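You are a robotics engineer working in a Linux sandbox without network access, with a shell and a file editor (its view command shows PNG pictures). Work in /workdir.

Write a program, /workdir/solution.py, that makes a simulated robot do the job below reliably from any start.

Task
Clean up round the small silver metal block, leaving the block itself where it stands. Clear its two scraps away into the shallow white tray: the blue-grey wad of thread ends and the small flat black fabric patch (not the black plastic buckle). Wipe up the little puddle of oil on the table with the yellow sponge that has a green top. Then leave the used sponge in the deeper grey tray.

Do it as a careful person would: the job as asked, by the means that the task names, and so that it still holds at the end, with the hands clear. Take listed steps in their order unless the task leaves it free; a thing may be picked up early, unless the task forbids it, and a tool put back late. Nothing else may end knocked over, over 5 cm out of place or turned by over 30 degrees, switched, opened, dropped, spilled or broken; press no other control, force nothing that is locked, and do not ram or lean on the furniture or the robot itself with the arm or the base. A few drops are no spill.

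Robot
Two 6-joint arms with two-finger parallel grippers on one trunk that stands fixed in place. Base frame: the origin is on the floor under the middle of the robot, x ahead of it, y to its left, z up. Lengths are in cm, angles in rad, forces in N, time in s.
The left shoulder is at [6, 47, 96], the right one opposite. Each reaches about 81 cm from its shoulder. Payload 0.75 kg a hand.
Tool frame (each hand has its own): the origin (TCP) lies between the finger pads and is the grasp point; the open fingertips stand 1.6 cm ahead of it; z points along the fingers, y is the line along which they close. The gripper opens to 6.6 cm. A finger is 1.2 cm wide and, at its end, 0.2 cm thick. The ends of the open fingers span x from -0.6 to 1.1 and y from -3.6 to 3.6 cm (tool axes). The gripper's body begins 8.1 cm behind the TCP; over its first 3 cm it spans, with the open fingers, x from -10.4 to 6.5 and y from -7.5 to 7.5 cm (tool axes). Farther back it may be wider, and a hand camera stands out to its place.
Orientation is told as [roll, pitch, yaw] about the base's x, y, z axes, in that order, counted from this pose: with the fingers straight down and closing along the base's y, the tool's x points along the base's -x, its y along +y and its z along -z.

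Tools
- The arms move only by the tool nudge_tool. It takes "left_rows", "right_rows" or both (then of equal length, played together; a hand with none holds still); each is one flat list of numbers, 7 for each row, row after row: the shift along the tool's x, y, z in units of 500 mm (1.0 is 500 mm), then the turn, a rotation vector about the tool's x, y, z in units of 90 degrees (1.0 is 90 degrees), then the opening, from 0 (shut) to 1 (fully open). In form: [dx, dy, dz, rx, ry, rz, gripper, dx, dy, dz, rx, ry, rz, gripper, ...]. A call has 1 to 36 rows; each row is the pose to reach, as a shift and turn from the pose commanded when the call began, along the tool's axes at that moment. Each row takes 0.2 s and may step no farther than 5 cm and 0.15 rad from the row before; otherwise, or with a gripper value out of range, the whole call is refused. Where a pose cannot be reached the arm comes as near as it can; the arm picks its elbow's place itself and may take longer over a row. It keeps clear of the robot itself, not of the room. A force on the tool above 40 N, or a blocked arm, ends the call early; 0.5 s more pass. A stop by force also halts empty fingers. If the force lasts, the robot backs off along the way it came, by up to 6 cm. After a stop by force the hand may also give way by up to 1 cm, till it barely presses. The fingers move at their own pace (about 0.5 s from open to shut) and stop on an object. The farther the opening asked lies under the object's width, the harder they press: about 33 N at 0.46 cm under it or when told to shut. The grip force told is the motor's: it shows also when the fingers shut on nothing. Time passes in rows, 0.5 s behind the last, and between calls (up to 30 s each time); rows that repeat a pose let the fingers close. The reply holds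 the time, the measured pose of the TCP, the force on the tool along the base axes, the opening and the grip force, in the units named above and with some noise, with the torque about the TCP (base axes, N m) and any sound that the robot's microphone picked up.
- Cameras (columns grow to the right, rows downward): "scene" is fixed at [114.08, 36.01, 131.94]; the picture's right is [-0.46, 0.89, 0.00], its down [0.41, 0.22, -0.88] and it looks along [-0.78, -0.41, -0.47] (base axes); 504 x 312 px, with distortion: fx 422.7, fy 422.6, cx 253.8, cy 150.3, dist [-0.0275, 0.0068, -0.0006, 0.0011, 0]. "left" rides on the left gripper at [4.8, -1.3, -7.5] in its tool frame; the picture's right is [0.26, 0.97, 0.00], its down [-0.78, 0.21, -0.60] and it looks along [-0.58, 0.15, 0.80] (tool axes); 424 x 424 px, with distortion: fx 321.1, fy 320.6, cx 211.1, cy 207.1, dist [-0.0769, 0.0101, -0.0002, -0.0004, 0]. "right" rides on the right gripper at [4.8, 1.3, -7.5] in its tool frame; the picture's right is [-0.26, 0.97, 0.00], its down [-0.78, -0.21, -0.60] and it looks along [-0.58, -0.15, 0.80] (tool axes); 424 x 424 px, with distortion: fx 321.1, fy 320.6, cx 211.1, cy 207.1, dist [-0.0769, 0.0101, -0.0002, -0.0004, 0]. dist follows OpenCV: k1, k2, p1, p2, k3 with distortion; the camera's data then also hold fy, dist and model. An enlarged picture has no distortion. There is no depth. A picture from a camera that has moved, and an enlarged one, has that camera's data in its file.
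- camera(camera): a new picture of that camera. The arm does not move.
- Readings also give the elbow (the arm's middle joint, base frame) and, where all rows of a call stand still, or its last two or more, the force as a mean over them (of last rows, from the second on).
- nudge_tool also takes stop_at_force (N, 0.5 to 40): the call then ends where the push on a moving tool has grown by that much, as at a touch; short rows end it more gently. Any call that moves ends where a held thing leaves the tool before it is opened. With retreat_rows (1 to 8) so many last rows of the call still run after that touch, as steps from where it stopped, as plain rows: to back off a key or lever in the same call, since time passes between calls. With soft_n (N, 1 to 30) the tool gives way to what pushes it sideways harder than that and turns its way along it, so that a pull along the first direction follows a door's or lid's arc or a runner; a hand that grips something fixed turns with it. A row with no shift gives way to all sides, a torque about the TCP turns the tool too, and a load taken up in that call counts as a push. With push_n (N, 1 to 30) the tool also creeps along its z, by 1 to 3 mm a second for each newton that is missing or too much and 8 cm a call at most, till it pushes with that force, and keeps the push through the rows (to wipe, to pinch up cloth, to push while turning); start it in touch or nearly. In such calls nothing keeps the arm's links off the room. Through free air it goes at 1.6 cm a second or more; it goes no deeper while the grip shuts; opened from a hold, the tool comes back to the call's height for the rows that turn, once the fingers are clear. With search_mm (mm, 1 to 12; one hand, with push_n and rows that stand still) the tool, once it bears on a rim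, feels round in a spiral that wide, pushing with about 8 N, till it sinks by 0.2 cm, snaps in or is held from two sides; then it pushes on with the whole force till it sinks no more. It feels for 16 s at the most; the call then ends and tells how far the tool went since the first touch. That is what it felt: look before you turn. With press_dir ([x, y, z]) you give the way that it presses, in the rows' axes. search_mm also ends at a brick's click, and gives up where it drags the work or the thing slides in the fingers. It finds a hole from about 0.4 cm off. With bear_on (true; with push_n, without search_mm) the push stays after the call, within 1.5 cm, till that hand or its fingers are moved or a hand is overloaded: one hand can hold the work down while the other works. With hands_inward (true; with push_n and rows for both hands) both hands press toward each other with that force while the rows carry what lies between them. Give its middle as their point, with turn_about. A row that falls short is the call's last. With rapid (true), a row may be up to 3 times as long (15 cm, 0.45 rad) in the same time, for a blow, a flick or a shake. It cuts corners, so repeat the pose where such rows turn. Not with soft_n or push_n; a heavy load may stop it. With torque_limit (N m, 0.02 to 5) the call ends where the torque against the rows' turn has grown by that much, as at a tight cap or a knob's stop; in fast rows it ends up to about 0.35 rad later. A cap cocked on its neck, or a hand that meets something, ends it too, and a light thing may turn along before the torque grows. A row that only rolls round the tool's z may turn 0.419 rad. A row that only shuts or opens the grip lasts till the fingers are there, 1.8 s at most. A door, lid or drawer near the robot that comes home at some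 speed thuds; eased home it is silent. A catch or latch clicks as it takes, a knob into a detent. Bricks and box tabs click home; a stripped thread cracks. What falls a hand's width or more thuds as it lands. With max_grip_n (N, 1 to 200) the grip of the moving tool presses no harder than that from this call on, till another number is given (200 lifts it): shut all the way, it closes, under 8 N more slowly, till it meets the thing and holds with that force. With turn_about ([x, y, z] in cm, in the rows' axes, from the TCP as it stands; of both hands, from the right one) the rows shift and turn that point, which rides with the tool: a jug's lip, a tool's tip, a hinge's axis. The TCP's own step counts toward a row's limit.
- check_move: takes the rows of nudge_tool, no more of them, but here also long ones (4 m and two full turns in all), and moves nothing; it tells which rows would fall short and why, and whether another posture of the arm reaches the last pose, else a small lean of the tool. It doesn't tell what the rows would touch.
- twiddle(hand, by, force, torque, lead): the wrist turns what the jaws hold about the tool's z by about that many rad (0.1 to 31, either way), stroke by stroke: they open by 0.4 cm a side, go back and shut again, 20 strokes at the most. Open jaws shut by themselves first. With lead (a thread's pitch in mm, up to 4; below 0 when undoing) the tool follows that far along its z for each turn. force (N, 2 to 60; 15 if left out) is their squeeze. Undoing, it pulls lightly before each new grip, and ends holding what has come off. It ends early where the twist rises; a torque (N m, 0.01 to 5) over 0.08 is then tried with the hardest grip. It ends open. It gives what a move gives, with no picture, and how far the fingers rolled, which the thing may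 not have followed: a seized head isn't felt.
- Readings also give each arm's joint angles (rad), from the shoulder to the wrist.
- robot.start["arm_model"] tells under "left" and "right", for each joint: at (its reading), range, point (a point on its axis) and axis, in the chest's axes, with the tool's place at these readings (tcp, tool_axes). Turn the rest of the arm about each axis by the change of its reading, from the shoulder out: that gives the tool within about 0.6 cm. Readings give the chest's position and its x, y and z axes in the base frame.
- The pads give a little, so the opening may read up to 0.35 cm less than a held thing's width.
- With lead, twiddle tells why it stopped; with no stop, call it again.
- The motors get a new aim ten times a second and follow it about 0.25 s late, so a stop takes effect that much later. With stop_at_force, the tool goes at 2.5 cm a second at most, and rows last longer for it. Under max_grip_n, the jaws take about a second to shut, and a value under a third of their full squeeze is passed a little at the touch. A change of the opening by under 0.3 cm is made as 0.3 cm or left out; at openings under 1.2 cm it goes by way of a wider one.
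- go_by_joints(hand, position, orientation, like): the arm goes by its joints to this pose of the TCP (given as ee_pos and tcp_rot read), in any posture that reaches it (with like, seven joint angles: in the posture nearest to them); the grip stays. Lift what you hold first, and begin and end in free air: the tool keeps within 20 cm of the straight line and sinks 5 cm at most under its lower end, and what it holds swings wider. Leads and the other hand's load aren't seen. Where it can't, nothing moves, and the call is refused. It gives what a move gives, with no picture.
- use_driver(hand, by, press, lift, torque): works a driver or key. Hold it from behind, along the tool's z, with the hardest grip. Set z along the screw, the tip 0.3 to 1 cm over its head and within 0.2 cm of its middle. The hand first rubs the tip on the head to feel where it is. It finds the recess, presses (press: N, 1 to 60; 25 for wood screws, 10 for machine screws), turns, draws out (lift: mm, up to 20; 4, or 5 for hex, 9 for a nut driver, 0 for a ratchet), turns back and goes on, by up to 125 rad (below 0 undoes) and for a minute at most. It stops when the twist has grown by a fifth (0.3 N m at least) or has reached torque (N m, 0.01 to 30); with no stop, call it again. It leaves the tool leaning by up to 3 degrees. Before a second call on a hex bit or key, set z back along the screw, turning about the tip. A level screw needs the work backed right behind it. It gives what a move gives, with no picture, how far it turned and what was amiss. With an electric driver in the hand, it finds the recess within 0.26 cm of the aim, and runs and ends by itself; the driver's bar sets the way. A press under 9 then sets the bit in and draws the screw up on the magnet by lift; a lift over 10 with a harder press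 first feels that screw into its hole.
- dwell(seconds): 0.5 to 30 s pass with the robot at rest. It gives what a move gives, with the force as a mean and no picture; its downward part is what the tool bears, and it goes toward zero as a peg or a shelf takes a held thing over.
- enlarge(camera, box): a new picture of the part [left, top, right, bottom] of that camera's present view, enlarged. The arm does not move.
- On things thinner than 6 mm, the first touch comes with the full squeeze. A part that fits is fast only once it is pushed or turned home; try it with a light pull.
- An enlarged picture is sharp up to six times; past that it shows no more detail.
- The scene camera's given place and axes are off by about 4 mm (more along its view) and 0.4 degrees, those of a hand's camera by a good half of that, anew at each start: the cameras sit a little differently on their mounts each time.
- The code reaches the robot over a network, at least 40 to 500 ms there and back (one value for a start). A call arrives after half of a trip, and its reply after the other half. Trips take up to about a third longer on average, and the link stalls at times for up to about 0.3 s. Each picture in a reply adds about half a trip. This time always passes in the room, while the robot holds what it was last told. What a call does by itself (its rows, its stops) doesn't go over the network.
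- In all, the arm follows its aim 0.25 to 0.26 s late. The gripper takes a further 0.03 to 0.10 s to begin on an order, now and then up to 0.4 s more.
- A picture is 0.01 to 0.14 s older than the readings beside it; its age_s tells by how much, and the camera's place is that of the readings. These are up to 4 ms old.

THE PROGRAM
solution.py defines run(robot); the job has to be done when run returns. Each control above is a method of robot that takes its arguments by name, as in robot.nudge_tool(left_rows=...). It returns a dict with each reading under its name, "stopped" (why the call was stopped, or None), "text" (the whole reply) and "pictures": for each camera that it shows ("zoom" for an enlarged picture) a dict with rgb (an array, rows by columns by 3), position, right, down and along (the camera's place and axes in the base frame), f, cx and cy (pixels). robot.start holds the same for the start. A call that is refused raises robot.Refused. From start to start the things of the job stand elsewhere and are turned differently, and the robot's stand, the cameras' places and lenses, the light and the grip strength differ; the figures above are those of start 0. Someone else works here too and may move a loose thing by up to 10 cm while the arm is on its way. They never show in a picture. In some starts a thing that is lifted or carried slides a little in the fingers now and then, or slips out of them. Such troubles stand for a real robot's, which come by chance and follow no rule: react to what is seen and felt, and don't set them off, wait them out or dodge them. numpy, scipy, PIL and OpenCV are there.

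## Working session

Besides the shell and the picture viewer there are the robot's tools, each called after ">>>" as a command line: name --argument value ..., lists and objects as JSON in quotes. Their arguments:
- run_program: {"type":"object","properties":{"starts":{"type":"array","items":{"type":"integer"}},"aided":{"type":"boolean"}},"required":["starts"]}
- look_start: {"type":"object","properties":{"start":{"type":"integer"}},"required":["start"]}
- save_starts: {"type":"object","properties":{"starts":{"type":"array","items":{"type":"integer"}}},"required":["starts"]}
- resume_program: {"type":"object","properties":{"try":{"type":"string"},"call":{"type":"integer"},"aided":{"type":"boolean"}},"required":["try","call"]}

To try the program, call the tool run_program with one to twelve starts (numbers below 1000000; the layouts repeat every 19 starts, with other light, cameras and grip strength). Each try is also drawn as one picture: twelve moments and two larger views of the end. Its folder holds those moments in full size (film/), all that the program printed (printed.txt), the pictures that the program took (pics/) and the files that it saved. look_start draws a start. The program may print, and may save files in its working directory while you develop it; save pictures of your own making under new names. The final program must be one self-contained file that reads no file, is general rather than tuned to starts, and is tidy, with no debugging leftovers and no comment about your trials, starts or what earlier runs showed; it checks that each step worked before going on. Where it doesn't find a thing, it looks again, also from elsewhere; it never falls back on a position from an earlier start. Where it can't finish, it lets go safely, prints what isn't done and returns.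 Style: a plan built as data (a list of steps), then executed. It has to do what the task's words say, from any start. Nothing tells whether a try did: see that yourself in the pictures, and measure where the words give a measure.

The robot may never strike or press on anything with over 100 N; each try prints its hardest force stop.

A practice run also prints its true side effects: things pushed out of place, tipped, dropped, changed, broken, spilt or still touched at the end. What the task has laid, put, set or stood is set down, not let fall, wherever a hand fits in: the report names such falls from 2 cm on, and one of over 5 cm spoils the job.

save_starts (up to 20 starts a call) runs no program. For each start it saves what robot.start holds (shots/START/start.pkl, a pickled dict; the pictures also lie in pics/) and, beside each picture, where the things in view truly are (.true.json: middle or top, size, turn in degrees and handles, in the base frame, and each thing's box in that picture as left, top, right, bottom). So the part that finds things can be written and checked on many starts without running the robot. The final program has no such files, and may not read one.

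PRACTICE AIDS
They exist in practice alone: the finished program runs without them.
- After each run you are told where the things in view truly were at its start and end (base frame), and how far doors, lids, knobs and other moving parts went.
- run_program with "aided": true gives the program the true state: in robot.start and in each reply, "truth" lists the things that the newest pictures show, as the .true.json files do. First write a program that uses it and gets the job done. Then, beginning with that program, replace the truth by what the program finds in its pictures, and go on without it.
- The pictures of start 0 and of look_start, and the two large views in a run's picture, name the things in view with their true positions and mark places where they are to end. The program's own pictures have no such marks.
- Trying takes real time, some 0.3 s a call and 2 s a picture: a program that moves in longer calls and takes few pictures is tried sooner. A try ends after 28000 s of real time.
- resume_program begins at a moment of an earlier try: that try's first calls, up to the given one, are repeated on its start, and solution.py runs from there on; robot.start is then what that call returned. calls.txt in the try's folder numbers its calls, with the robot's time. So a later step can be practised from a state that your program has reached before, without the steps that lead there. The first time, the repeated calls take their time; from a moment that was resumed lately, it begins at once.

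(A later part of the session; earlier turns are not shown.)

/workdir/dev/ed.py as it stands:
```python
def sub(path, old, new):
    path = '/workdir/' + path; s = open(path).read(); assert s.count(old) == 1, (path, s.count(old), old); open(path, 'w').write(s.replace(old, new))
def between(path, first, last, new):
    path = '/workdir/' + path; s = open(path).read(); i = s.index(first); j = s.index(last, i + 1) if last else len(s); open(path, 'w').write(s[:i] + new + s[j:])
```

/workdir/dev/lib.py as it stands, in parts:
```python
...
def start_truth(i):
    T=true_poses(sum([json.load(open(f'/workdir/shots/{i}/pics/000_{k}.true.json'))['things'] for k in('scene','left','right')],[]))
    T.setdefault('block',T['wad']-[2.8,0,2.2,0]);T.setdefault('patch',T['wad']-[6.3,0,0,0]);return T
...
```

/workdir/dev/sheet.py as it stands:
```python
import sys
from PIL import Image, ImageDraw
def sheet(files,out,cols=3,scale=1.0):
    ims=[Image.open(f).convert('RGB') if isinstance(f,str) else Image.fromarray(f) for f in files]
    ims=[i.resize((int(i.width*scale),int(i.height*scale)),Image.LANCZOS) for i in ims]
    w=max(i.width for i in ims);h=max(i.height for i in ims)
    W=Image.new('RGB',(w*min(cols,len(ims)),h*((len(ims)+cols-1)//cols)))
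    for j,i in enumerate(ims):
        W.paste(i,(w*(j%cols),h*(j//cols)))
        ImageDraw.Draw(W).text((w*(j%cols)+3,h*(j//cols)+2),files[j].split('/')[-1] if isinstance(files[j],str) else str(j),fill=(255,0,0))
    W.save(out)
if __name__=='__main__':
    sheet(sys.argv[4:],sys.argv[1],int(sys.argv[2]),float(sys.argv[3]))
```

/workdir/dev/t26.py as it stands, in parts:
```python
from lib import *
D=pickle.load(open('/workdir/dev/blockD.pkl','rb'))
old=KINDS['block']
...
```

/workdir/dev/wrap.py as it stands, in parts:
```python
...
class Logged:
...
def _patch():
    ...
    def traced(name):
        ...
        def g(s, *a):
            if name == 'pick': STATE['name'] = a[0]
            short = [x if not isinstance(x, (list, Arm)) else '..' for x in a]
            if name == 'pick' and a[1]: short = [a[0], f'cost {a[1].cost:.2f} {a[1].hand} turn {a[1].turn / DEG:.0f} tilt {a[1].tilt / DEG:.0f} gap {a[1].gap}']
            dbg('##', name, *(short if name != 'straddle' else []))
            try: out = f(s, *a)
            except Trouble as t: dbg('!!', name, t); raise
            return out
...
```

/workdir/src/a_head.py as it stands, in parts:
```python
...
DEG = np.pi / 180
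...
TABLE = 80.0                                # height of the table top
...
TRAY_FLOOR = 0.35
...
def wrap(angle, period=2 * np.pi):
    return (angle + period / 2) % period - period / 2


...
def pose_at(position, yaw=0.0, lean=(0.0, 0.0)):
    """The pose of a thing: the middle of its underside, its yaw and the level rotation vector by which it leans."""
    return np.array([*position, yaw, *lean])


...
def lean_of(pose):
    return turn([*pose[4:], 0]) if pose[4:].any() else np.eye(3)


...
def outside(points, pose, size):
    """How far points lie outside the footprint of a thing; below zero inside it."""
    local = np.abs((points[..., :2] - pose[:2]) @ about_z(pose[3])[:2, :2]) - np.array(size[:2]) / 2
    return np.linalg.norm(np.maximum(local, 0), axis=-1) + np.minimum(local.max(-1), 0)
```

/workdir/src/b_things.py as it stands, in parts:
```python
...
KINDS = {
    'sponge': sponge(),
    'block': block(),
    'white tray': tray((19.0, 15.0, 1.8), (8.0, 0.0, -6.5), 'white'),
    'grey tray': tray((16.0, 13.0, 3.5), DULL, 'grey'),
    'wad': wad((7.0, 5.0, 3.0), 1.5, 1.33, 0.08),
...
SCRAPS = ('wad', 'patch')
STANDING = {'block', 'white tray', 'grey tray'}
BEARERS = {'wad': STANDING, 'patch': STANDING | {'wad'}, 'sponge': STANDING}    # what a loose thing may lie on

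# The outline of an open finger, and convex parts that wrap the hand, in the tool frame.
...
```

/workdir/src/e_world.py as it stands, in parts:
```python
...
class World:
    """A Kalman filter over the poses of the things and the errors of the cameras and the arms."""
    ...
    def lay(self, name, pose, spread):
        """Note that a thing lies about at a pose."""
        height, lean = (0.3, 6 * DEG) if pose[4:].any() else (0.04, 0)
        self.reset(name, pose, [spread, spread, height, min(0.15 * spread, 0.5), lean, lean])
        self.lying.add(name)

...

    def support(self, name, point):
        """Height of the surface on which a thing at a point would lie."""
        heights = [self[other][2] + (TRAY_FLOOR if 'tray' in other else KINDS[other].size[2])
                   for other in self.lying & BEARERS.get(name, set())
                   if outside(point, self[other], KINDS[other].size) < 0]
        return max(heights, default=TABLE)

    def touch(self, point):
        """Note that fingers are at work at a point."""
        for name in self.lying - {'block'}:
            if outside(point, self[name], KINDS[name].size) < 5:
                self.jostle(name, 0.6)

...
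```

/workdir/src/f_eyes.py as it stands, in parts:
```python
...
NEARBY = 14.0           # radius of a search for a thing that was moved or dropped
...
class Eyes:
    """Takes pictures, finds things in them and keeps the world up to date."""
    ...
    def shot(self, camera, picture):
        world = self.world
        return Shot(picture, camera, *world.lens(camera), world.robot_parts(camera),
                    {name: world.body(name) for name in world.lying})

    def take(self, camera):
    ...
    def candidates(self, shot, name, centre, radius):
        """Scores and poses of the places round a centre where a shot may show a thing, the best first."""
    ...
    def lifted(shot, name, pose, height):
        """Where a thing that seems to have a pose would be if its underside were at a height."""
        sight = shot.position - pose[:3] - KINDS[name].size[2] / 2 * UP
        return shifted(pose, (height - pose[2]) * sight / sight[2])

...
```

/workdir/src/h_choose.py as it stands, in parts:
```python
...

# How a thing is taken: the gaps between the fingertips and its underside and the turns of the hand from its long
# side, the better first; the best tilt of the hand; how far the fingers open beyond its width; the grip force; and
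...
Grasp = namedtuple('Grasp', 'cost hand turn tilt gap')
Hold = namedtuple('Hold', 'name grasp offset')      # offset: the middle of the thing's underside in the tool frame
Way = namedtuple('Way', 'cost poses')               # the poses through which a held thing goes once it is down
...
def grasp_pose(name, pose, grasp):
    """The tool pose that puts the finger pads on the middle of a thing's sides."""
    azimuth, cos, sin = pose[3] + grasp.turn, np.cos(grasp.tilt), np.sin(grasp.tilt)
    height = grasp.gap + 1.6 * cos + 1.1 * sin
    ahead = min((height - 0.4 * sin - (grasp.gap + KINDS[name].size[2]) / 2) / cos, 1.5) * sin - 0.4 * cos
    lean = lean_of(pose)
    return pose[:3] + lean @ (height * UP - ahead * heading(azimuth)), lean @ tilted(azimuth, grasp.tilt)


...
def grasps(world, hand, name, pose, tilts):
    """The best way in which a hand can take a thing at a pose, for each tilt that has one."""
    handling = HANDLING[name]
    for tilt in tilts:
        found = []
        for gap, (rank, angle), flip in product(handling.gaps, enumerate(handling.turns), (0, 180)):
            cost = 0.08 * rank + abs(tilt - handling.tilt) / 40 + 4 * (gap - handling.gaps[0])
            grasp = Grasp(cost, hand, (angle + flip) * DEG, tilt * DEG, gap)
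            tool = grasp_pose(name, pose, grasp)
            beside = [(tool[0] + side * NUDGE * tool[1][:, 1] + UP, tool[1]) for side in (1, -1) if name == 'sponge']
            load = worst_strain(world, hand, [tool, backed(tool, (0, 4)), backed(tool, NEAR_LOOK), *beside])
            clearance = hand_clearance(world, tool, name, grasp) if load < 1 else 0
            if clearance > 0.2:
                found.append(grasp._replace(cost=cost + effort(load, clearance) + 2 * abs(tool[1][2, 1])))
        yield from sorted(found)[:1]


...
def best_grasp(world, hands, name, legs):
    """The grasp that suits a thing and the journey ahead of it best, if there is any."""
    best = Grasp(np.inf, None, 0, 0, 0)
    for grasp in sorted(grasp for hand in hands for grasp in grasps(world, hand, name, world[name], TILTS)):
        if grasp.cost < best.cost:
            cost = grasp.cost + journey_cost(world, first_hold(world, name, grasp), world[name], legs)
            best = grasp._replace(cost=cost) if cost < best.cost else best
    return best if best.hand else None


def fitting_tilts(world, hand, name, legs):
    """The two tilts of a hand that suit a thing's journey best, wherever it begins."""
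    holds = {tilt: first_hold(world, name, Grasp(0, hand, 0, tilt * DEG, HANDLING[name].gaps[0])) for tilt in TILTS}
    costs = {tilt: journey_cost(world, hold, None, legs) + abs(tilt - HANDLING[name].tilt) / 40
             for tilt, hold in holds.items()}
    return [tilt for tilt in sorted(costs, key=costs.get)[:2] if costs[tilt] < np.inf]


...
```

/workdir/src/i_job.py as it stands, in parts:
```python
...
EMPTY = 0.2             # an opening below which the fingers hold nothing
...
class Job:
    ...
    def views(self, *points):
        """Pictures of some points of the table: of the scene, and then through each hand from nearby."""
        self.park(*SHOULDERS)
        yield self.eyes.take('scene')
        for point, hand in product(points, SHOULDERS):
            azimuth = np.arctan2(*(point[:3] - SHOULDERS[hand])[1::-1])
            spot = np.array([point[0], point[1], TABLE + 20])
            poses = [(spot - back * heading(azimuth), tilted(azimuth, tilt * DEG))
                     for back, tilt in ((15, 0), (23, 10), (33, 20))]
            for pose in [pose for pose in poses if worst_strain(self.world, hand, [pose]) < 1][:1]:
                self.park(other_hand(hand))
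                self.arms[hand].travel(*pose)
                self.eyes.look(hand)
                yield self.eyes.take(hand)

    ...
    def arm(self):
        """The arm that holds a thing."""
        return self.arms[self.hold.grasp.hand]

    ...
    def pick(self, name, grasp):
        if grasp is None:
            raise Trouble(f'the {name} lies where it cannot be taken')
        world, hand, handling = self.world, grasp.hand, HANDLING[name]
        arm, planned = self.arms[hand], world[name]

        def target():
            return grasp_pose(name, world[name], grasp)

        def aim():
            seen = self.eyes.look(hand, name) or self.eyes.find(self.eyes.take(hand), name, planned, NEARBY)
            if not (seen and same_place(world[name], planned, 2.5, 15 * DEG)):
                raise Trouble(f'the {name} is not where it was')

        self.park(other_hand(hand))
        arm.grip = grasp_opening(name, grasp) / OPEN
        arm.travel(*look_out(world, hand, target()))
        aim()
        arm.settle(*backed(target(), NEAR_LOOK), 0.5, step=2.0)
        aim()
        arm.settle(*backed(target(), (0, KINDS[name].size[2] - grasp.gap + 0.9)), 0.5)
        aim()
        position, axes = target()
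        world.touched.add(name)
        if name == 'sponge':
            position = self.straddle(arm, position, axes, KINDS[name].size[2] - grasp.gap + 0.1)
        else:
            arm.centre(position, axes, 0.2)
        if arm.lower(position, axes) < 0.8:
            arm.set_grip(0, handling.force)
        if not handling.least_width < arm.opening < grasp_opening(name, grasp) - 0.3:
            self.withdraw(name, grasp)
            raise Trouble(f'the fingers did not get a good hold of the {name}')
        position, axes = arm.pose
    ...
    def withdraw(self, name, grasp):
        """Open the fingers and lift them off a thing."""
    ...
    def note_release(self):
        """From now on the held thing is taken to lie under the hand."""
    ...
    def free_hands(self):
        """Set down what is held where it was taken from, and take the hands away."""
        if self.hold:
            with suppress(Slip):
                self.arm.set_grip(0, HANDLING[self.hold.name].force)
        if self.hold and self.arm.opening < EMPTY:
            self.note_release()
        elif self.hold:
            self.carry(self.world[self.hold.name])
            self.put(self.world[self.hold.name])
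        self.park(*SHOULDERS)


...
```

```bash
cd /workdir; sed -n '/DROP/,$p' runs/017_start53/dbg.txt | grep -v "adopt sponge\|adopt block\|adopt grey\|adopt white\|adopt patch" | cut -c1-250 | head -90
```

```text
>> DROP wad 3 13 T[63.6, -15.3, 81.5]y3^82.9
39 t64 r 13 [ 63.55 -13.87  87.1 ] err [ 5.01 15.63  0.42] F8 w 0.0 0.1 st 0.00 T[63.6, -15.3, 81.5]y3^82.9 
!! carry the right arm was stopped: the held thing left the tool
## free_hands
40 t65 r 3 [ 63.55 -13.87  87.14]   F10 w 0.0 0.2 st 0.00 T[63.6, -15.3, 81.5]y3^82.9 
41 t72 r 30 [ 23.94 -29.32 107.85]   F13 w 0.0 0.1 st 0.00 T[63.6, -15.3, 81.5]y3^82.9 
## look_round
50 adopt wad True wad *0.34/1.00/1.0 x6 [ 64.25 -14.47  80.    -0.03   0.     0.  ] T[63.6, -15.3, 81.5]y3^82.9
## pick wad cost 4.34 right turn 0 tilt 40 gap 1.6
54 t84 r 23 [ 52.46 -14.13  93.05]   F17 w 6.59 0.0 st 0.00 T[63.6, -15.3, 81.5]y3^82.9 
55 look r wad True block 0.46/1.00/0.3 x1 | patch 0.65/1.00/0.5 x0 | wad *0.76/1.00/1.0 x1 rel [-0.04  0.03  0.01] [ 64.24 -14.47  80.     0.01   0.     0.  ] T[63.6, -15.3, 81.5]y3^82.9
56 t86 r 5 [ 58.31 -14.24  87.92] err [0.07 0.32 0.39] F19 w 6.59 0.0 st 0.00 T[63.6, -15.3, 81.5]y3^82.9 
57 t87 r 2 [ 58.13 -14.57  87.37] err [-0.1  -0.01 -0.16] F22 w 6.59 0.1 st 0.00 T[63.6, -15.3, 81.5]y3^82.9 
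58 look r wad True patch 0.52/1.00/0.3 x0 | wad *0.70/0.91/1.0 x1 rel [-0.04 -0.01  0.04] [ 64.24 -14.47  80.     0.03   0.     0.  ] T[63.6, -15.3, 81.5]y3^82.9
59 t89 r 7 [ 63.89 -14.74  85.91] err [ 0.17 -0.26  0.08] F24 w 6.59 0.1 st 0.00 T[63.6, -15.3, 81.5]y3^82.9 
60 look r wad True wad *0.60/1.00/0.5 x5 rel [-0.23  0.09  0.19] [ 64.2  -14.43  80.     0.03   0.     0.  ] T[63.6, -15.3, 81.5]y3^82.9
61 t90 r 2 [ 64.14 -14.5   85.61] err [ 0.06 -0.07 -0.11] F26 w 6.59 0.0 st 0.04 T[63.6, -15.3, 81.5]y3^82.9 
62 t91 r 4 [ 63.68 -14.33  84.41] err [-0.01  0.11 -0.  ] F6 w 6.59 0.1 st 0.00 T[63.6, -15.3, 81.5]y3^82.9 
63 t92 r 3 [ 63.72 -14.31  83.97] err [0.02 0.14 0.44] F9 w 6.59 0.1 st 0.00 T[63.6, -15.3, 81.5]y3^82.9 
64 t94 r 2 [ 63.74 -14.3   83.95] err [0.05 0.15 0.42] F18 w 6.59 0.1 st 0.00 T[63.6, -15.3, 81.5]y3^82.9 
65 t99 r 3 [ 63.62 -14.21  83.39]   F9 w 0.51 5.1 st 0.00 T[63.5, -14.9, 81.4]y4^82.9 
66 t101 r 3 [ 63.46 -14.01  83.32]   F11 w 6.59 0.7 st 0.00 T[63.4, -12.5, 82.0]y4^84.4 
67 t103 r 8 [ 63.83 -14.36  87.03] err [ 0.21 -0.16 -0.07] F9 w 6.56 0.1 st 0.06 T[64.2, -13.6, 81.5]y19^82.9 
!! pick the fingers did not get a good hold of the wad
## free_hands
68 t110 r 30 [ 23.88 -29.19 107.92]   F14 w 6.56 0.0 st 0.00 T[64.2, -13.6, 81.5]y19^82.9 
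## look_round
75 adopt wad True wad *0.21/1.00/1.0 *0.80/1.00/1.0 x0 [ 64.76 -12.78  80.     0.34   0.     0.  ] T[64.2, -13.6, 81.5]y19^82.9
## pick wad cost 4.21 right turn 20 tilt 35 gap 1.6
77 t119 r 21 [ 55.74 -19.91  92.92]   F13 w 6.56 0.1 st 0.06 T[64.2, -13.6, 81.5]y19^82.9 
78 look r wad True block 0.24/1.00/0.7 | patch 0.78/1.00/0.8 x5 | wad *0.62/1.00/1.0 x1 rel [0.08 0.04 0.03] [ 64.76 -12.86  80.01   0.34   0.     0.  ] T[64.2, -13.6, 81.5]y19^82.9
79 t121 r 5 [ 60.47 -16.6   87.75] err [ 0.26 -0.02  0.2 ] F22 w 6.56 0.0 st 0.07 T[64.2, -13.6, 81.5]y19^82.9 
80 look r wad True patch 0.57/1.00/0.4 x1 | wad *0.80/1.00/1.0 x0 rel [-0.   -0.03  0.03] [ 64.76 -12.88  80.01   0.34   0.     0.  ] T[64.2, -13.6, 81.5]y19^82.9
81 t123 r 7 [ 64.38 -13.1   85.92] err [-0.08  0.02  0.07] F28 w 6.56 0.2 st 0.24 T[64.2, -13.6, 81.5]y19^82.9 
82 look r wad True wad *0.69/0.97/0.6 x0 rel [-0.05  0.01 -0.01] [ 64.73 -12.88  80.01   0.34   0.     0.  ] T[64.2, -13.6, 81.5]y19^82.9
83 t124 r 4 [ 64.39 -13.14  84.83] err [-0.05 -0.02  0.11] F7 w 6.56 0.0 st 0.22 T[64.2, -13.6, 81.5]y19^82.9 
84 t126 r 4 [ 64.35 -13.15  83.62] err [-0.09 -0.02 -0.01] F6 w 6.56 0.0 st 0.20 T[64.2, -13.6, 81.5]y19^82.9 
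85 t130 r 3 [ 64.3  -13.2   83.32]   F5 w 2.48 6.3 st 0.20 T[64.0, -13.7, 81.5]y28^82.9 
## carry [ 59.26 -30.59  80.36   6.75   0.     0.  ]
87 t134 r 7 [ 64.37 -13.37  87.23] err [ 0.1  -0.15 -0.28] F13 w 1.67 6.3 st 0.24 T[64.3, -13.9, 84.8]y26^86.6 
88 t136 r 11 [ 58.8  -30.88  87.93] err [-0.07  0.12  0.41] F21 w 0.16 11.4 st 0.00 T[58.8, -30.1, 84.3]y42^87.3 
!! carry the wad slipped from the fingers
## free_hands
89 t138 r 3 [ 58.76 -30.92  87.91]   F14 w 0.16 10.0 st 0.00 T[58.9, -30.9, 84.2]y38^86.7 
90 t143 r 22 [ 24.8  -28.35 107.12]   F5 w 0.0 0.0 st 0.00 T[44.2, -18.7, 4.8]y77^8.5 stopped in row 20 (right hand): the held thing left the tool; the commanded pose is now the measured one
!! free_hands the right arm was stopped: stopped in row 20 (right hand): the held thing left the tool; the commanded pose is now the measured one
## free_hands
## look_round
98 adopt wad False wad *0.00  T[39.7, -23.4, 1.5]y14^2.9
## locate wad [ 59.16 -30.48  80.36   0.47   0.     0.  ] 14.0
99 adopt wad False  T[39.7, -23.4, 1.5]y14^2.9
100 t152 l 28 [ 41.12  -3.59 100.16]   F31 w 6.59 0.0 st 0.88 T[39.7, -23.4, 1.5]y14^2.9 
101 look l None False spong 0.55/1.00/0.3 x1 | block 0.35/0.54/0.7 | white 0.21/0.74/1.0 | wad *0.02 | patch 0.70/1.00/0.7 x1
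102 adopt wad False  T[39.7, -23.4, 1.5]y14^2.9
103 t159 l 28 [ 23.88  28.77 107.54]   F14 w 6.59 0.1 st 0.00 T[39.7, -23.4, 1.5]y14^2.9 
104 t162 r 14 [ 44.69 -34.99  99.93]   F15 w 0.0 0.0 st 0.00 T[39.7, -23.4, 1.5]y14^2.9 
105 look r None False white 0.53/0.99/0.4 x2
106 adopt wad False  T[39.7, -23.4, 1.5]y14^2.9
!! locate the wad was not found
!! look_round the wad was not found
## free_hands
107 t166 r 15 [ 24.23 -28.86 107.94]   F13 w 0.0 0.1 st 0.00 T[39.7, -23.4, 1.5]y14^2.9 
## look_round
113 adopt wad False wad *0.00  T[39.7, -23.4, 1.5]y14^2.9
## locate wad [ 59.16 -30.48  80.36   0.47   0.     0.  ] 14.0
114 adopt wad False  T[39.7, -23.4, 1.5]y14^2.9
115 t174 l 27 [ 40.84  -3.01 100.79]   F26 w 6.59 0.0 st 0.77 T[39.7, -23.4, 1.5]y14^2.9 
116 look l None False spong 0.57/1.00/0.4 x0 | block 0.51/0.97/0.7 x1 | white 0.24/0.75/1.0 | wad *0.02 | patch 0.74/1.00/0.7 x2
117 adopt wad False  T[39.7, -23.4, 1.5]y14^2.9
118 t181 l 27 [ 23.91  28.8  107.42]   F13 w 6.59 0.0 st 0.00 T[39.7, -23.4, 1.5]y14^2.9 
119 t184 r 15 [ 44.86 -34.88 100.23]   F15 w 0.0 0.0 st 0.00 T[39.7, -23.4, 1.5]y14^2.9 
120 look r None False white 0.58/1.00/0.4 x2
121 adopt wad False  T[39.7, -23.4, 1.5]y14^2.9
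!! locate the wad was not found
!! look_round the wad was not found
## free_hands
122 t189 r 15 [ 23.92 -28.83 107.68]   F14 w 0.0 0.0 st 0.00 T[39.7, -23.4, 1.5]y14^2.9 
```

```bash
cd /workdir; ls runs | sed 's/_start.*//' | uniq -c; grep -l "not where it was" runs/*/printed.txt; cat > /tmp/j.py <<'EOF'
import pickle,glob,numpy as np
for r in sorted(glob.glob('/workdir/runs/*/log.pkl')):
    try: L=pickle.load(open(r,'rb'))
    except Exception as e: continue
    last={}; 
    for k,c in enumerate(L):
        o=c[2] if len(c)>2 else None
        if not isinstance(o,dict): continue
        for t in o.get('truth',[]) or []:
            if 'centre' not in t: continue
            p=np.array(t['centre']); n=t['name']
            if n in last and np.linalg.norm(p-last[n][0])>1.5:
                d=min(min(np.linalg.norm(np.array(o[h+'_ee_pos'])-q) for q in (p,last[n][0])) for h in('left','right'))
                w=[round(o[h+'_grip_width'],1) for h in('left','right')]
                if not last[n][2]: print(r.split('/')[-2],k,n,last[n][0],'->',p,last[n][1],t.get('yaw'),'hand',round(d,1),w)
                last[n]=(p,t.get('yaw'),True) if d<4 else (p,t.get('yaw'),last[n][2])
            else:
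                d=min(np.linalg.norm(np.array(o[h+'_ee_pos'])-p) for h in('left','right')) if 'left_ee_pos' in o else 99
                last[n]=(p,t.get('yaw'),(n in last and last[n][2]) or d<2.2)
EOF
python3 /tmp/j.py | head -70
```

```text
      1 002
      2 003
      1 004
      1 006
      1 007
      1 008
      1 009
      4 010
      2 011
     12 012
     12 013
     12 014
     12 015
      8 016
     10 017
runs/010_start11/printed.txt
runs/010_start8/printed.txt
runs/012_start10/printed.txt
runs/012_start13/printed.txt
runs/012_start15/printed.txt
runs/012_start5/printed.txt
runs/014_start12/printed.txt
runs/014_start17/printed.txt
runs/014_start39/printed.txt
runs/015_start108/printed.txt
runs/016_start43/printed.txt
runs/016_start47/printed.txt
runs/017_start43/printed.txt
runs/017_start48/printed.txt
004_start7 63 drip tray [ 48.3 -28.5  80.9] -> [ 46.2 -33.5  80.9] -118.0 -119.0 hand 3.3 [6.6, 0.0]
006_start2 73 sponge [45.4 -0.8 81.6] -> [45.4 -0.8 84.7] -21.0 -21.0 hand 2.8 [2.4, 5.4]
007_start2 85 empty grey tray [50.  22.6 81.7] -> [49.4 31.8 81.7] 162.0 179.0 hand 7.1 [1.6, 6.6]
007_start2 87 empty grey tray [49.5 32.7 81.7] -> [48.7 35.7 81.7] -180.0 -176.0 hand 11.3 [1.6, 6.6]
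009_start2 42 drip tray [ 60.7 -32.   80.9] -> [ 59.  -32.2  80.9] 8.0 6.0 hand 2.6 [6.6, 6.5]
009_start2 89 sponge [45.8  0.  81.6] -> [45.8 -0.1 83.6] -20.0 -20.0 hand 2.3 [4.7, 5.4]
012_start1 79 sponge [48.8  4.8 82.9] -> [59.5  2.7 82. ] -124.0 -42.0 hand 3.2 [2.7, 5.4]
012_start13 49 hook patch [58.5 -9.  82.5] -> [64.7 -8.9 82.5] 0.0 1.0 hand 3.1 [6.6, 5.4]
012_start5 41 hook patch [58.5 -9.  82.5] -> [62.8 -9.5 82.5] 0.0 0.0 hand 7.9 [6.6, 5.4]
014_start12 41 hook patch [ 58.5 -14.   82.5] -> [ 63.3 -13.3  82.5] 0.0 1.0 hand 7.8 [6.6, 5.4]
014_start14 79 sponge [47.1  0.5 81.6] -> [46.9  0.6 83.3] -70.0 -70.0 hand 3.4 [4.4, 5.4]
014_start17 45 hook patch [58.5 -9.  82.5] -> [61.5 -9.  82.5] 0.0 0.0 hand 3.0 [6.6, 5.4]
014_start21 80 sponge [45.7 -0.2 81.6] -> [45.7 -0.2 83.2] -19.0 -19.0 hand 2.4 [4.6, 5.4]
014_start30 100 tote lid [74.5 -8.5 45.9] -> [74.5 36.5 45.9] -2.0 2.0 hand 45.5 [3.9, 5.4]
016_start40 109 sponge [45.7 -0.2 81.6] -> [45.6 -0.3 83.4] -19.0 -20.0 hand 2.3 [4.7, 5.4]
016_start43 106 hook patch [58.7 -8.7 82.5] -> [64.6 -9.3 82.5] 0.0 0.0 hand 2.8 [6.6, 5.4]
017_start53 65 silica gel cassette [62.1 -8.9 81.1] -> [61.9 -6.7 81.1] 0.0 13.0 hand 6.7 [6.6, 0.5]Traceback (most recent call last):
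  File "/tmp/j.py", line 13, in <module>
    d=min(min(np.linalg.norm(np.array(o[h+'_ee_pos'])-q) for q in (p,last[n][0])) for h in('left','right'))
  File "/tmp/j.py", line 13, in <genexpr>
    d=min(min(np.linalg.norm(np.array(o[h+'_ee_pos'])-q) for q in (p,last[n][0])) for h in('left','right'))
          ~~~^^^^^^^^^^^^^^^^^^^^^^^^^^^^^^^^^^^^^^^^^^^^^^^^^^^^^^^^^^^^^^^^^^^^
  File "/tmp/j.py", line 13, in <genexpr>
    d=min(min(np.linalg.norm(np.array(o[h+'_ee_pos'])-q) for q in (p,last[n][0])) for h in('left','right'))
                                      ~^^^^^^^^^^^^^
KeyError: 'left_ee_pos'
```

```bash
cd /workdir; for r in runs/015_* runs/016_* runs/017_*; do echo -n "$r: "; awk '/## pick wad/{f=1; printf " | g%s:", $NF} f&&/^[0-9]+ t[0-9]+ /{for(i=1;i<=NF;i++) if($i=="w" && $(i+1)<5.5) printf " %s/%s",$(i+1),$(i+2)} /## pick (patch|sponge)|## look_round/{f=0}' $r/dbg.txt | cut -c1-230; echo; done
```

```text
runs/015_start100:  | g50: 2.96/7.9 2.81/7.9 2.81/8.6 2.81/8.0 2.81/7.9 2.81/8.3 2.81/7.6

runs/015_start101:  | g45: 3.0/7.0 2.83/7.9 2.81/7.9 2.81/7.8 2.81/7.8 2.81/8.3

runs/015_start102:  | g45: 2.77/8.1 2.77/8.2 2.77/8.1 2.77/7.8 2.77/7.9 2.77/8.0

runs/015_start103:  | g45: 3.04/7.0 2.91/7.4 2.85/8.2 2.85/7.6 2.85/8.1

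runs/015_start104:  | g45: 2.89/7.9 2.83/7.6 2.83/7.6 2.83/8.2 2.83/7.6 2.83/7.3

runs/015_start105:  | g50: 2.84/8.4 2.84/7.6 2.84/7.5 2.84/8.1 2.84/7.9 2.84/7.9

runs/015_start106:  | g50: 2.78/8.0 2.78/7.8 2.78/7.4 2.78/7.0 2.74/8.2 2.74/8.5 2.74/7.6

runs/015_start107:  | g45: 2.77/8.4 2.77/8.3 2.77/8.3 2.77/8.1 2.77/8.2 2.77/8.3

runs/015_start108:  | g50: 2.74/7.5 2.7/7.9 2.7/8.4 2.66/8.3 2.66/7.7 2.7/7.9

runs/015_start109:  | g40: 2.98/7.0 2.8/7.6 2.77/8.0 2.77/8.4 2.77/7.8

runs/015_start110:  | g50: 2.87/8.2 2.87/8.0 2.87/8.0 2.87/8.0 2.87/7.9 2.87/7.9 2.87/7.5

runs/015_start39:  | g50: 2.92/7.5 2.86/7.9 2.86/7.6 2.86/8.0 2.86/7.1 2.86/7.9 2.86/8.3

runs/016_start40:  | g50: 2.99/7.4 2.86/7.8 2.86/8.1 2.86/8.0 0.1/0.0 0.1/0.0 0.1/0.0

runs/016_start41:  | g45: 2.77/7.9 2.71/7.9 2.71/7.9 0.03/0.1 0.03/0.0 0.03/0.0 | gNone: | gNone: | gNone: | gNone: | gNone:

runs/016_start42:  | g50: 2.92/7.7 2.85/8.1 2.85/7.6 0.0/0.1 0.0/0.0 0.0/0.0

runs/016_start43:  | g50: | g50: | g50: | g50: 2.84/8.3 2.84/8.6 2.84/8.3 0.0/10.0 0.0/10.0 0.0/10.3 | g30: 2.95/7.3 2.79/8.1 2.79/8.1 2.79/7.9 2.79/8.1

runs/016_start44:  | g45: 2.78/7.4 2.68/7.9 2.68/8.1 0.05/0.1 0.05/0.0 0.05/0.0

runs/016_start45:  | g45: 2.97/7.1 2.86/7.3 0.0/0.2 0.0/0.1 0.0/0.0 | g40: 3.14/7.5 2.95/7.6 2.88/8.1 2.88/8.0 2.88/7.7 2.88/8.0

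runs/016_start46:  | g45: 2.91/7.7 2.86/7.9 0.0/25.8 0.0/25.3 0.0/25.7

runs/016_start47:  | g45: 2.87/7.8 2.81/7.6 0.07/0.1 0.07/0.0 0.07/0.2 | g35: 3.07/7.1 2.81/7.4 2.81/7.8 2.81/7.8 2.81/7.0 2.81/7.6

runs/017_start41:  | g0.9: 2.81/7.5 2.81/7.6 2.81/8.1 0.0/25.9 0.0/25.5 0.0/26.0 | gNone: | gNone: | gNone: | gNone: | gNone:

runs/017_start42:  | g0.9: 2.95/7.6 0.0/0.1 0.0/0.0 0.0/0.0 | gNone: | gNone: | gNone: | gNone: | gNone:

runs/017_start43:  | g0.9: 2.97/7.3 2.82/8.5 2.82/8.1 0.0/9.9 0.0/10.0 0.0/10.3 | g0.9: | g0.9: 2.64/7.3 2.4/8.0 2.4/8.9 2.4/8.1 2.4/8.8 2.4/7.8 2.42/8.3

runs/017_start46:  | g0.9: 2.91/7.8 2.83/7.3 0.0/25.8 0.0/26.1 0.0/25.7

runs/017_start48:  | g0.9: 2.79/8.1 2.79/8.4 0.0/8.3 0.0/8.7 0.0/5.1 | g0.9: 2.86/7.1 2.73/8.2 2.63/9.3 2.63/8.7 2.64/9.4

runs/017_start49:  | g0.9: 2.92/8.1 2.79/8.6 0.0/7.6 0.0/6.7 0.0/6.6 | g1.6: 2.05/6.8 0.74/8.5 0.16/8.7 0.0/19.1 0.0/19.4

runs/017_start50:  | g0.9: 2.76/8.0 2.73/8.3 2.73/7.4 0.03/0.1 0.03/0.1 0.03/0.0 | g0.9: 2.73/8.0 2.73/7.8 2.73/8.2 2.73/7.6 2.73/8.1

runs/017_start51:  | g0.9: 2.91/7.2 2.8/7.5 2.8/7.9 0.0/25.3 0.0/25.0 0.0/24.9

runs/017_start52:  | g0.9: 2.92/7.2 2.81/8.1 0.0/24.5 0.0/24.7 0.0/24.2 | g1.6: 1.29/7.3 0.0/11.0 0.0/10.7 0.0/10.8 | g0.9: 2.74/7.9 2.74/7.6 2.74/8.4 2.74/7.3 2.74/7.7

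runs/017_start53:  | g0.9: 2.92/7.5 2.86/8.6 2.86/8.1 0.0/0.1 0.0/0.2 0.0/0.1 | g1.6: 0.51/5.1 | g1.6: 2.48/6.3 1.67/6.3 0.16/11.4 0.16/10.0 0.0/0.0
```

```bash
cd /workdir; cat > /tmp/e1.py <<'EOF'
import sys; sys.path.insert(0,'/workdir/dev')
from ed import *
between('src/e_world.py','    def support(self, name, point):','    def touch(','''    def surface(self, name):
        """Height of the face of a thing on which others can lie."""
        return self[name][2] + (TRAY_FLOOR if 'tray' in name else KINDS[name].size[2])

    def support(self, name, point):
        """Height of the surface on which a thing at a point would lie."""
        return max((self.surface(other) for other in self.lying & BEARERS.get(name, set())
                    if outside(point, self[other], KINDS[other].size) < 0), default=TABLE)

''')
sub('src/f_eyes.py','''        world = self.world
        for height in sorted((world.support(name, world[other]) for other in world.lying), reverse=True):
            if world.support(name, self.lifted(shot, name, pose, height)) >= height:
''','''        for height in sorted(map(self.world.surface, self.world.lying), reverse=True):
            if self.world.support(name, self.lifted(shot, name, pose, height)) == height:
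''')
between('src/h_choose.py','# How a thing is taken','Hold = namedtuple','''# How a thing is taken: the gap between the fingertips and its underside; the turns of the hand from its long side,
# the better first; the best tilt of the hand; how far the fingers open beyond its width; the grip force; and the
# least opening with the thing well in the grip.
Handling = namedtuple('Handling', 'gap turns tilt room force least_width')
HANDLING = {
    'wad': Handling(0.9, (0, 10, -10, 20, -20, 30, -30), 35, 1.6, 10, 1.8),
    'patch': Handling(0.0, (0, 5, -5, 90, 85, 95), 20, 1.4, 8, 2.8),
    'sponge': Handling(1.0, (0,), 45, 0.1, 9, 2.9),
}
Grasp = namedtuple('Grasp', 'cost hand turn tilt')
''')
sub('src/h_choose.py','''    height = grasp.gap + 1.6 * cos + 1.1 * sin
    ahead = min((height - 0.4 * sin - (grasp.gap + KINDS[name].size[2]) / 2) / cos, 1.5) * sin - 0.4 * cos
    lean = lean_of(pose)
''','''    gap, lean = HANDLING[name].gap, lean_of(pose)
    height = gap + 1.6 * cos + 1.1 * sin
    ahead = min((height - 0.4 * sin - (gap + KINDS[name].size[2]) / 2) / cos, 1.5) * sin - 0.4 * cos
''')
sub('src/h_choose.py','''        for gap, (rank, angle), flip in product(handling.gaps, enumerate(handling.turns), (0, 180)):
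            cost = 0.08 * rank + abs(tilt - handling.tilt) / 40 + 4 * (gap - handling.gaps[0])
            grasp = Grasp(cost, hand, (angle + flip) * DEG, tilt * DEG, gap)
''','''        for (rank, angle), flip in product(enumerate(handling.turns), (0, 180)):
            cost = 0.08 * rank + abs(tilt - handling.tilt) / 40
            grasp = Grasp(cost, hand, (angle + flip) * DEG, tilt * DEG)
''')
sub('src/h_choose.py','Grasp(np.inf, None, 0, 0, 0)','Grasp(np.inf, None, 0, 0)')
sub('src/h_choose.py','tilt * DEG, HANDLING[name].gaps[0]))','tilt * DEG))')
sub('src/i_job.py','''        arm, planned = self.arms[hand], world[name]
''','''        arm, planned, depth = self.arms[hand], world[name], KINDS[name].size[2] - handling.gap
''')
sub('src/i_job.py','(0, KINDS[name].size[2] - grasp.gap + 0.9)','(0, depth + 0.9)')
sub('src/i_job.py','KINDS[name].size[2] - grasp.gap + 0.1)','depth + 0.1)')
sub('src/i_job.py','''        if self.hold and self.arm.opening < EMPTY:
            self.note_release()
''','''        if self.hold and self.arm.opening < EMPTY:
            self.withdraw(self.hold.name, self.hold.grasp)
            self.note_release()
''')
sub('dev/wrap.py'," gap {a[1].gap}']","']")
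EOF
python3 /tmp/e1.py; grep -n "gap" src/i_job.py; python3 dev/t40.py | grep -v "^     "; dev/build.sh dev/wrap.py; cat dev/ex_survey.py; ls dev/t3*.py | xargs grep -l "survey\|start.pkl" 
```

```text
130:        arm, planned, depth = self.arms[hand], world[name], KINDS[name].size[2] - handling.gap
016_start43 143 true 62.3 -20 81.3 y57 t20 cands [(0.39, array([ 62.54, -18.02,  80.  ,   2.36])), (0.32, array([ 59.74, -18.72,  80.  ,   1.05])), (0.31, array([ 62.54, -17.32,  80.  ,   2.36]))] 0.4
  -> True [ 63.24 -19.77  81.16] [170.24 -31.39  -1.06] 2.3
1688 solution.py


def _survey_report(job):
    job.puddle = job.find_puddle()
    t = {}
    for n, kw, o in LOG:
        for x in o.get('truth', []):
            for k, v in NAMES.items():
                if v in x['name'] and 'centre' in x: t[k] = x
    ref = job.world['wad'][:2] - t['wad']['centre'][:2]
    print('SURVEY', len(LOG), ' '.join(f"{k[:5]} {np.linalg.norm(job.world[k][:2] - t[k]['centre'][:2] - ref):.1f}" + (f"/{wrap(job.world[k][3] - t[k]['yaw'] * DEG, np.pi / 2) / DEG:.0f}" if 'yaw' in t[k] else '') for k in t), f'oil {len(job.puddle) * OIL_GRID ** 2:.0f}')
PLAN[1:] = [('report', _survey_report, ())]
dev/t34.py
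dev/t35.pyTraceback (most recent call last):
  File "/workdir/dev/t40.py", line 12, in <module>
    ims=[test(*a) for a in [('016_start43',143,'patch','62.3 -20 81.3 y57 t20'),('016_start43',148,'patch',''),('016_start46',106,'patch','55 -24.1 81.2 y15 t29'),('016_start46',110,'patch',''),('016_start42',76,'patch','58 -24.4 83.7 y-5'),('016_start41',46,'wad','69.6 -17.6 y169')]]
         ~~~~^^^^
  File "/workdir/dev/t40.py", line 10, in test
    g=best_grasp(w,['right'],name,[tray_ways(w,name,'white tray')]); print('   grasp',g and (round(g.cost,2),round(g.turn/DEG),round(g.tilt/DEG),g.gap))
                                                                                                                                                 ^^^^^
AttributeError: 'Grasp' object has no attribute 'gap'
```

```bash
cd /workdir; cat > /tmp/e1.py <<'EOF'
import sys; sys.path.insert(0,'/workdir/dev')
from ed import *
between('src/e_world.py','    def support(self, name, point):','    def touch(','''    def support(self, name, point):
        """Height of the surface on which a thing at a point would lie; only a handled one may lie on a loose one."""
        bearers = self.lying - {name} if name in self.touched else set() if name in STANDING else self.lying & STANDING
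        return max((self.surface(other) for other in bearers if outside(point, self[other], KINDS[other].size) < 0),
                   default=TABLE)

''')
sub('src/b_things.py','''BEARERS = {'wad': STANDING, 'patch': STANDING | {'wad'}, 'sponge': STANDING}    # what a loose thing may lie on
''','')
sub('dev/t40.py',',g.gap))','))')
EOF
python3 /tmp/e1.py; python3 dev/t40.py | grep -v "^     "; dev/build.sh dev/wrap.py; cat dev/t34.py; echo; cat dev/t35.py
```

```text
016_start43 143 true 62.3 -20 81.3 y57 t20 cands [(0.39, array([ 62.54, -18.02,  80.  ,   2.36])), (0.32, array([ 59.74, -18.72,  80.  ,   1.05])), (0.31, array([ 62.54, -17.32,  80.  ,   2.36]))] 0.3
  -> True [ 63.24 -19.77  81.16] [170.24 -31.39  -1.06] 2.2
   grasp (np.float64(2.37), 265, 45)
016_start43 148 true  cands [(0.59, array([ 63.24, -19.82,  80.  ,   1.05])), (0.31, array([ 63.94, -21.92,  80.  ,   2.62])), (0.15, array([ 66.04, -21.92,  80.  ,   0.79]))] 0.4
  -> True [ 63.17 -19.52  80.89] [ 59.02 -20.43   3.33] 1.6
   grasp (np.float64(0.92), 0, 45)
016_start46 106 true 55 -24.1 81.2 y15 t29 cands [(0.57, array([ 54.91, -24.03,  80.  ,   0.  ])), (0.17, array([ 64.01, -31.03,  80.  ,   1.57])), (0.15, array([ 68.21, -21.93,  80.  ,   1.31]))] 0.3
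  -> False [ 54.91 -24.73  80.  ] [17.83  0.    0.  ] 1.0
016_start46 110 true  cands [(0.49, array([ 54.91, -24.73,  80.  ,   0.26])), (0.17, array([ 51.41, -25.43,  80.  ,   0.  ])), (0.17, array([ 58.41, -26.13,  80.  ,   1.31]))] 0.4
  -> True [ 54.87 -24.42  80.96] [ 15.01 -27.97  -7.91] 1.0
   grasp (np.float64(1.11), 90, 20)
016_start42 76 true 58 -24.4 83.7 y-5 cands [(0.65, array([ 58.68, -24.33,  83.38,   0.  ])), (0.23, array([ 59.99, -24.99,  83.38,   2.88])), (0.1, array([ 64.3 , -16.69,  80.  ,   2.62]))] 0.3
  -> True [ 58.53 -24.33  83.38] [174.75   0.     0.  ] 0.9
   grasp (np.float64(0.24), 180, 20)
016_start41 46 true 69.6 -17.6 y169 cands [(0.73, array([ 69.5 , -17.52,  80.  ,   2.88])), (0.45, array([ 70.2 , -16.82,  80.  ,   0.  ])), (0.16, array([ 70.9 , -14.72,  80.  ,   1.57]))] 0.3
  -> True [ 69.6  -17.47  80.  ] [169.27   0.     0.  ] 2.1
   grasp None
1688 solution.py
from lib import *
for i in range(19):
    st=pickle.load(open(f'/workdir/shots/{i}/start.pkl','rb')); w=World(st); T=start_truth(i)
    for n,p in T.items(): w.lay(n,p,.1)
    e=Eyes(None,w); s=e.shot('scene',st['pictures']['scene'])
    oil=e.oil(s,T['block'],22)
    line=np.arange(-32,32,.25); grid=np.stack(np.meshgrid(62+line,line,[80.3]),-1)[:,:,0]
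    dark=np.uint8(e.bare(s,grid)&(s.sample(s.likeness('black'),s.project(grid))>.5)&(grid[...,0]>42))
    n,lab,stats,cen=cv2.connectedComponentsWithStats(cv2.morphologyEx(dark,cv2.MORPH_CLOSE,np.ones((5,5))))
    bl=[(stats[k,4]/16,grid[lab==k].mean(0)[:2]) for k in range(1,n) if 4<stats[k,4]/16<60]
    print(i,'block',T['block'][:2],'oil',oil.mean(0)[:2]-T['block'][:2] if len(oil) else None,'dark',[(round(a),c-T['block'][:2],round(float(np.linalg.norm(c-oil.mean(0)[:2])),1)) for a,c in bl] if len(oil) else bl)

from lib import *
def blobs(e,s,centre,radius):
    line=np.arange(-radius,radius+.01,OIL_GRID); grid=np.stack(np.meshgrid(centre[0]+line,centre[1]+line,[TABLE]),-1)[:,:,0]; px=s.project(grid)
    oily=np.uint8(e.bare(s,grid)&(s.sample(s.likeness('oil'),px)>.5)); n,lab=cv2.connectedComponents(cv2.morphologyEx(oily,cv2.MORPH_OPEN,np.ones((2,2))))
    t=s.sample(s.tones[...,2].copy(),px); out=[]
    for k in range(1,n):
        m=lab==k
        if m.sum()*OIL_GRID**2>1: out.append((round(float((t[m]**4).sum()*OIL_GRID**2*100),2),round(m.sum()*OIL_GRID**2,1),round(float(np.median(t[m])),2),round(float(cv2.distanceTransform(np.uint8(m),cv2.DIST_L2,3).max()*OIL_GRID),1),(grid[m].mean(0)-centre[:3])[:2].round().tolist()))
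    return sorted(out,reverse=True)[:3]
for run in sorted(glob.glob('/workdir/runs/01[45]_*')):
    lines=open(run+'/dbg.txt').read().split('\n'); c=[int(l.split()[0]) for l in lines if ' OIL ' in l]
    if not c: continue
    Moment.cache.clear(); w,e,s=moment(run,c[0]); print(run[-8:],blobs(e,s,w['block'],22))
st=pickle.load(open('/workdir/shots/12/start.pkl','rb')); cv2.imwrite('/tmp/s.png',cv2.resize(st['pictures']['scene']['rgb'],None,fx=2,fy=2)[...,::-1])
```

```bash
cd /workdir; cat > dev/t42.py <<'EOF'
from lib import *
for i in range(0,39):
    st=pickle.load(open(f'/workdir/shots/{i}/start.pkl','rb')); w=World(st); T=start_truth(i)
    for n,p in T.items():
        if n not in SCRAPS: w.lay(n,pose_at(p[:3],p[3]),.1)
    e=Eyes(None,w); e.closer=lambda s,p,r:s; out=[]
    for n in SCRAPS:
        s=e.shot('scene',st['pictures']['scene']); c=e.candidates(s,n,w['block'],NEARBY); out.append((c[0][1][:3]-T[n][:3]).round(1).tolist()); w.lay(n,c[0][1],.3)
    print(i,out,end=' | ' if i%3<2 else '\n')
EOF
python3 dev/t42.py
```

```text
0 [[0.8, -0.0, 0.0], [1.0, -0.1, 0.0]] | 1 [[-0.1, -1.1, 0.0], [0.2, -0.6, 0.0]] | 2 [[-0.3, 0.4, 0.0], [-0.0, 0.3, 0.0]]
3 [[0.6, 0.7, 0.0], [0.2, 0.5, 0.0]] | 4 [[0.1, -0.1, 0.0], [-0.3, -0.2, 0.0]] | 5 [[1.4, -0.4, 0.0], [1.0, -0.4, 0.0]]
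6 [[-0.1, 0.0, 0.0], [-0.4, -0.8, 0.0]] | 7 [[-0.2, 0.1, 0.0], [-0.0, 0.0, 0.0]] | 8 [[0.5, 0.6, 0.0], [0.1, 0.7, 0.0]]
9 [[1.0, 1.0, 0.0], [0.6, 0.9, 0.0]] | 10 [[-1.0, -1.2, 0.0], [-0.8, -1.2, 0.0]] | 11 [[1.4, -3.3, 0.0], [1.1, -3.4, 0.0]]
12 [[-0.5, -2.5, 0.0], [-0.1, -1.6, 0.0]] | 13 [[0.7, -0.7, 0.0], [0.3, -0.6, 0.0]] | 14 [[-0.5, -0.1, 0.0], [-0.3, -0.1, 0.0]]
15 [[0.0, -0.3, 0.0], [0.3, -0.3, 0.0]] | 16 [[0.6, -0.6, 0.0], [0.3, -0.5, 0.0]] | 17 [[1.6, -0.1, 0.0], [1.2, -0.2, 0.0]]
18 [[-1.0, 0.0, 0.0], [-1.4, -0.1, 0.0]] | 19 [[0.4, -0.9, 0.0], [0.2, -0.6, 0.0]] | 20 [[0.6, 0.8, 0.0], [0.8, 0.7, 0.0]]
21 [[0.8, 2.5, 0.0], [0.5, 2.4, 0.0]] | 22 [[0.6, 1.9, 0.0], [0.8, 2.5, 0.0]] | 23 [[0.2, 0.8, 0.0], [-0.2, 0.7, 0.0]]
24 [[0.1, -1.1, 0.0], [-0.2, -1.0, 0.0]] | 25 [[-1.0, 0.8, 0.0], [-0.8, 0.7, 0.0]] | 26 [[-0.5, -1.3, 0.0], [-0.7, -1.6, 0.0]]
27 [[0.2, -0.3, 0.0], [-0.3, -1.0, 0.0]] | 28 [[-0.1, 0.5, 0.0], [0.2, 1.2, 0.0]] | 29 [[0.3, -0.4, 0.0], [0.0, -1.3, 0.0]]
30 [[0.4, -0.1, 0.0], [0.8, 0.7, 0.0]] | 31 [[1.3, 0.3, 0.0], [0.8, 0.3, 0.0]] | 32 [[-0.0, -0.5, 0.0], [0.2, -0.6, 0.0]]
33 [[-1.4, 0.4, 0.0], [-1.2, 0.4, 0.0]] | 34 [[0.7, 0.9, 0.0], [0.9, 0.8, 0.0]] | 35 [[-1.0, 2.4, 0.0], [-0.7, 2.4, 0.0]]
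36 [[-0.4, -1.0, 0.0], [-0.0, -0.9, 0.0]] | 37 [[0.2, 0.9, 0.0], [0.4, 0.8, 0.0]] | 38 [[-0.4, -1.5, 0.0], [-0.2, -1.4, 0.0]]
```

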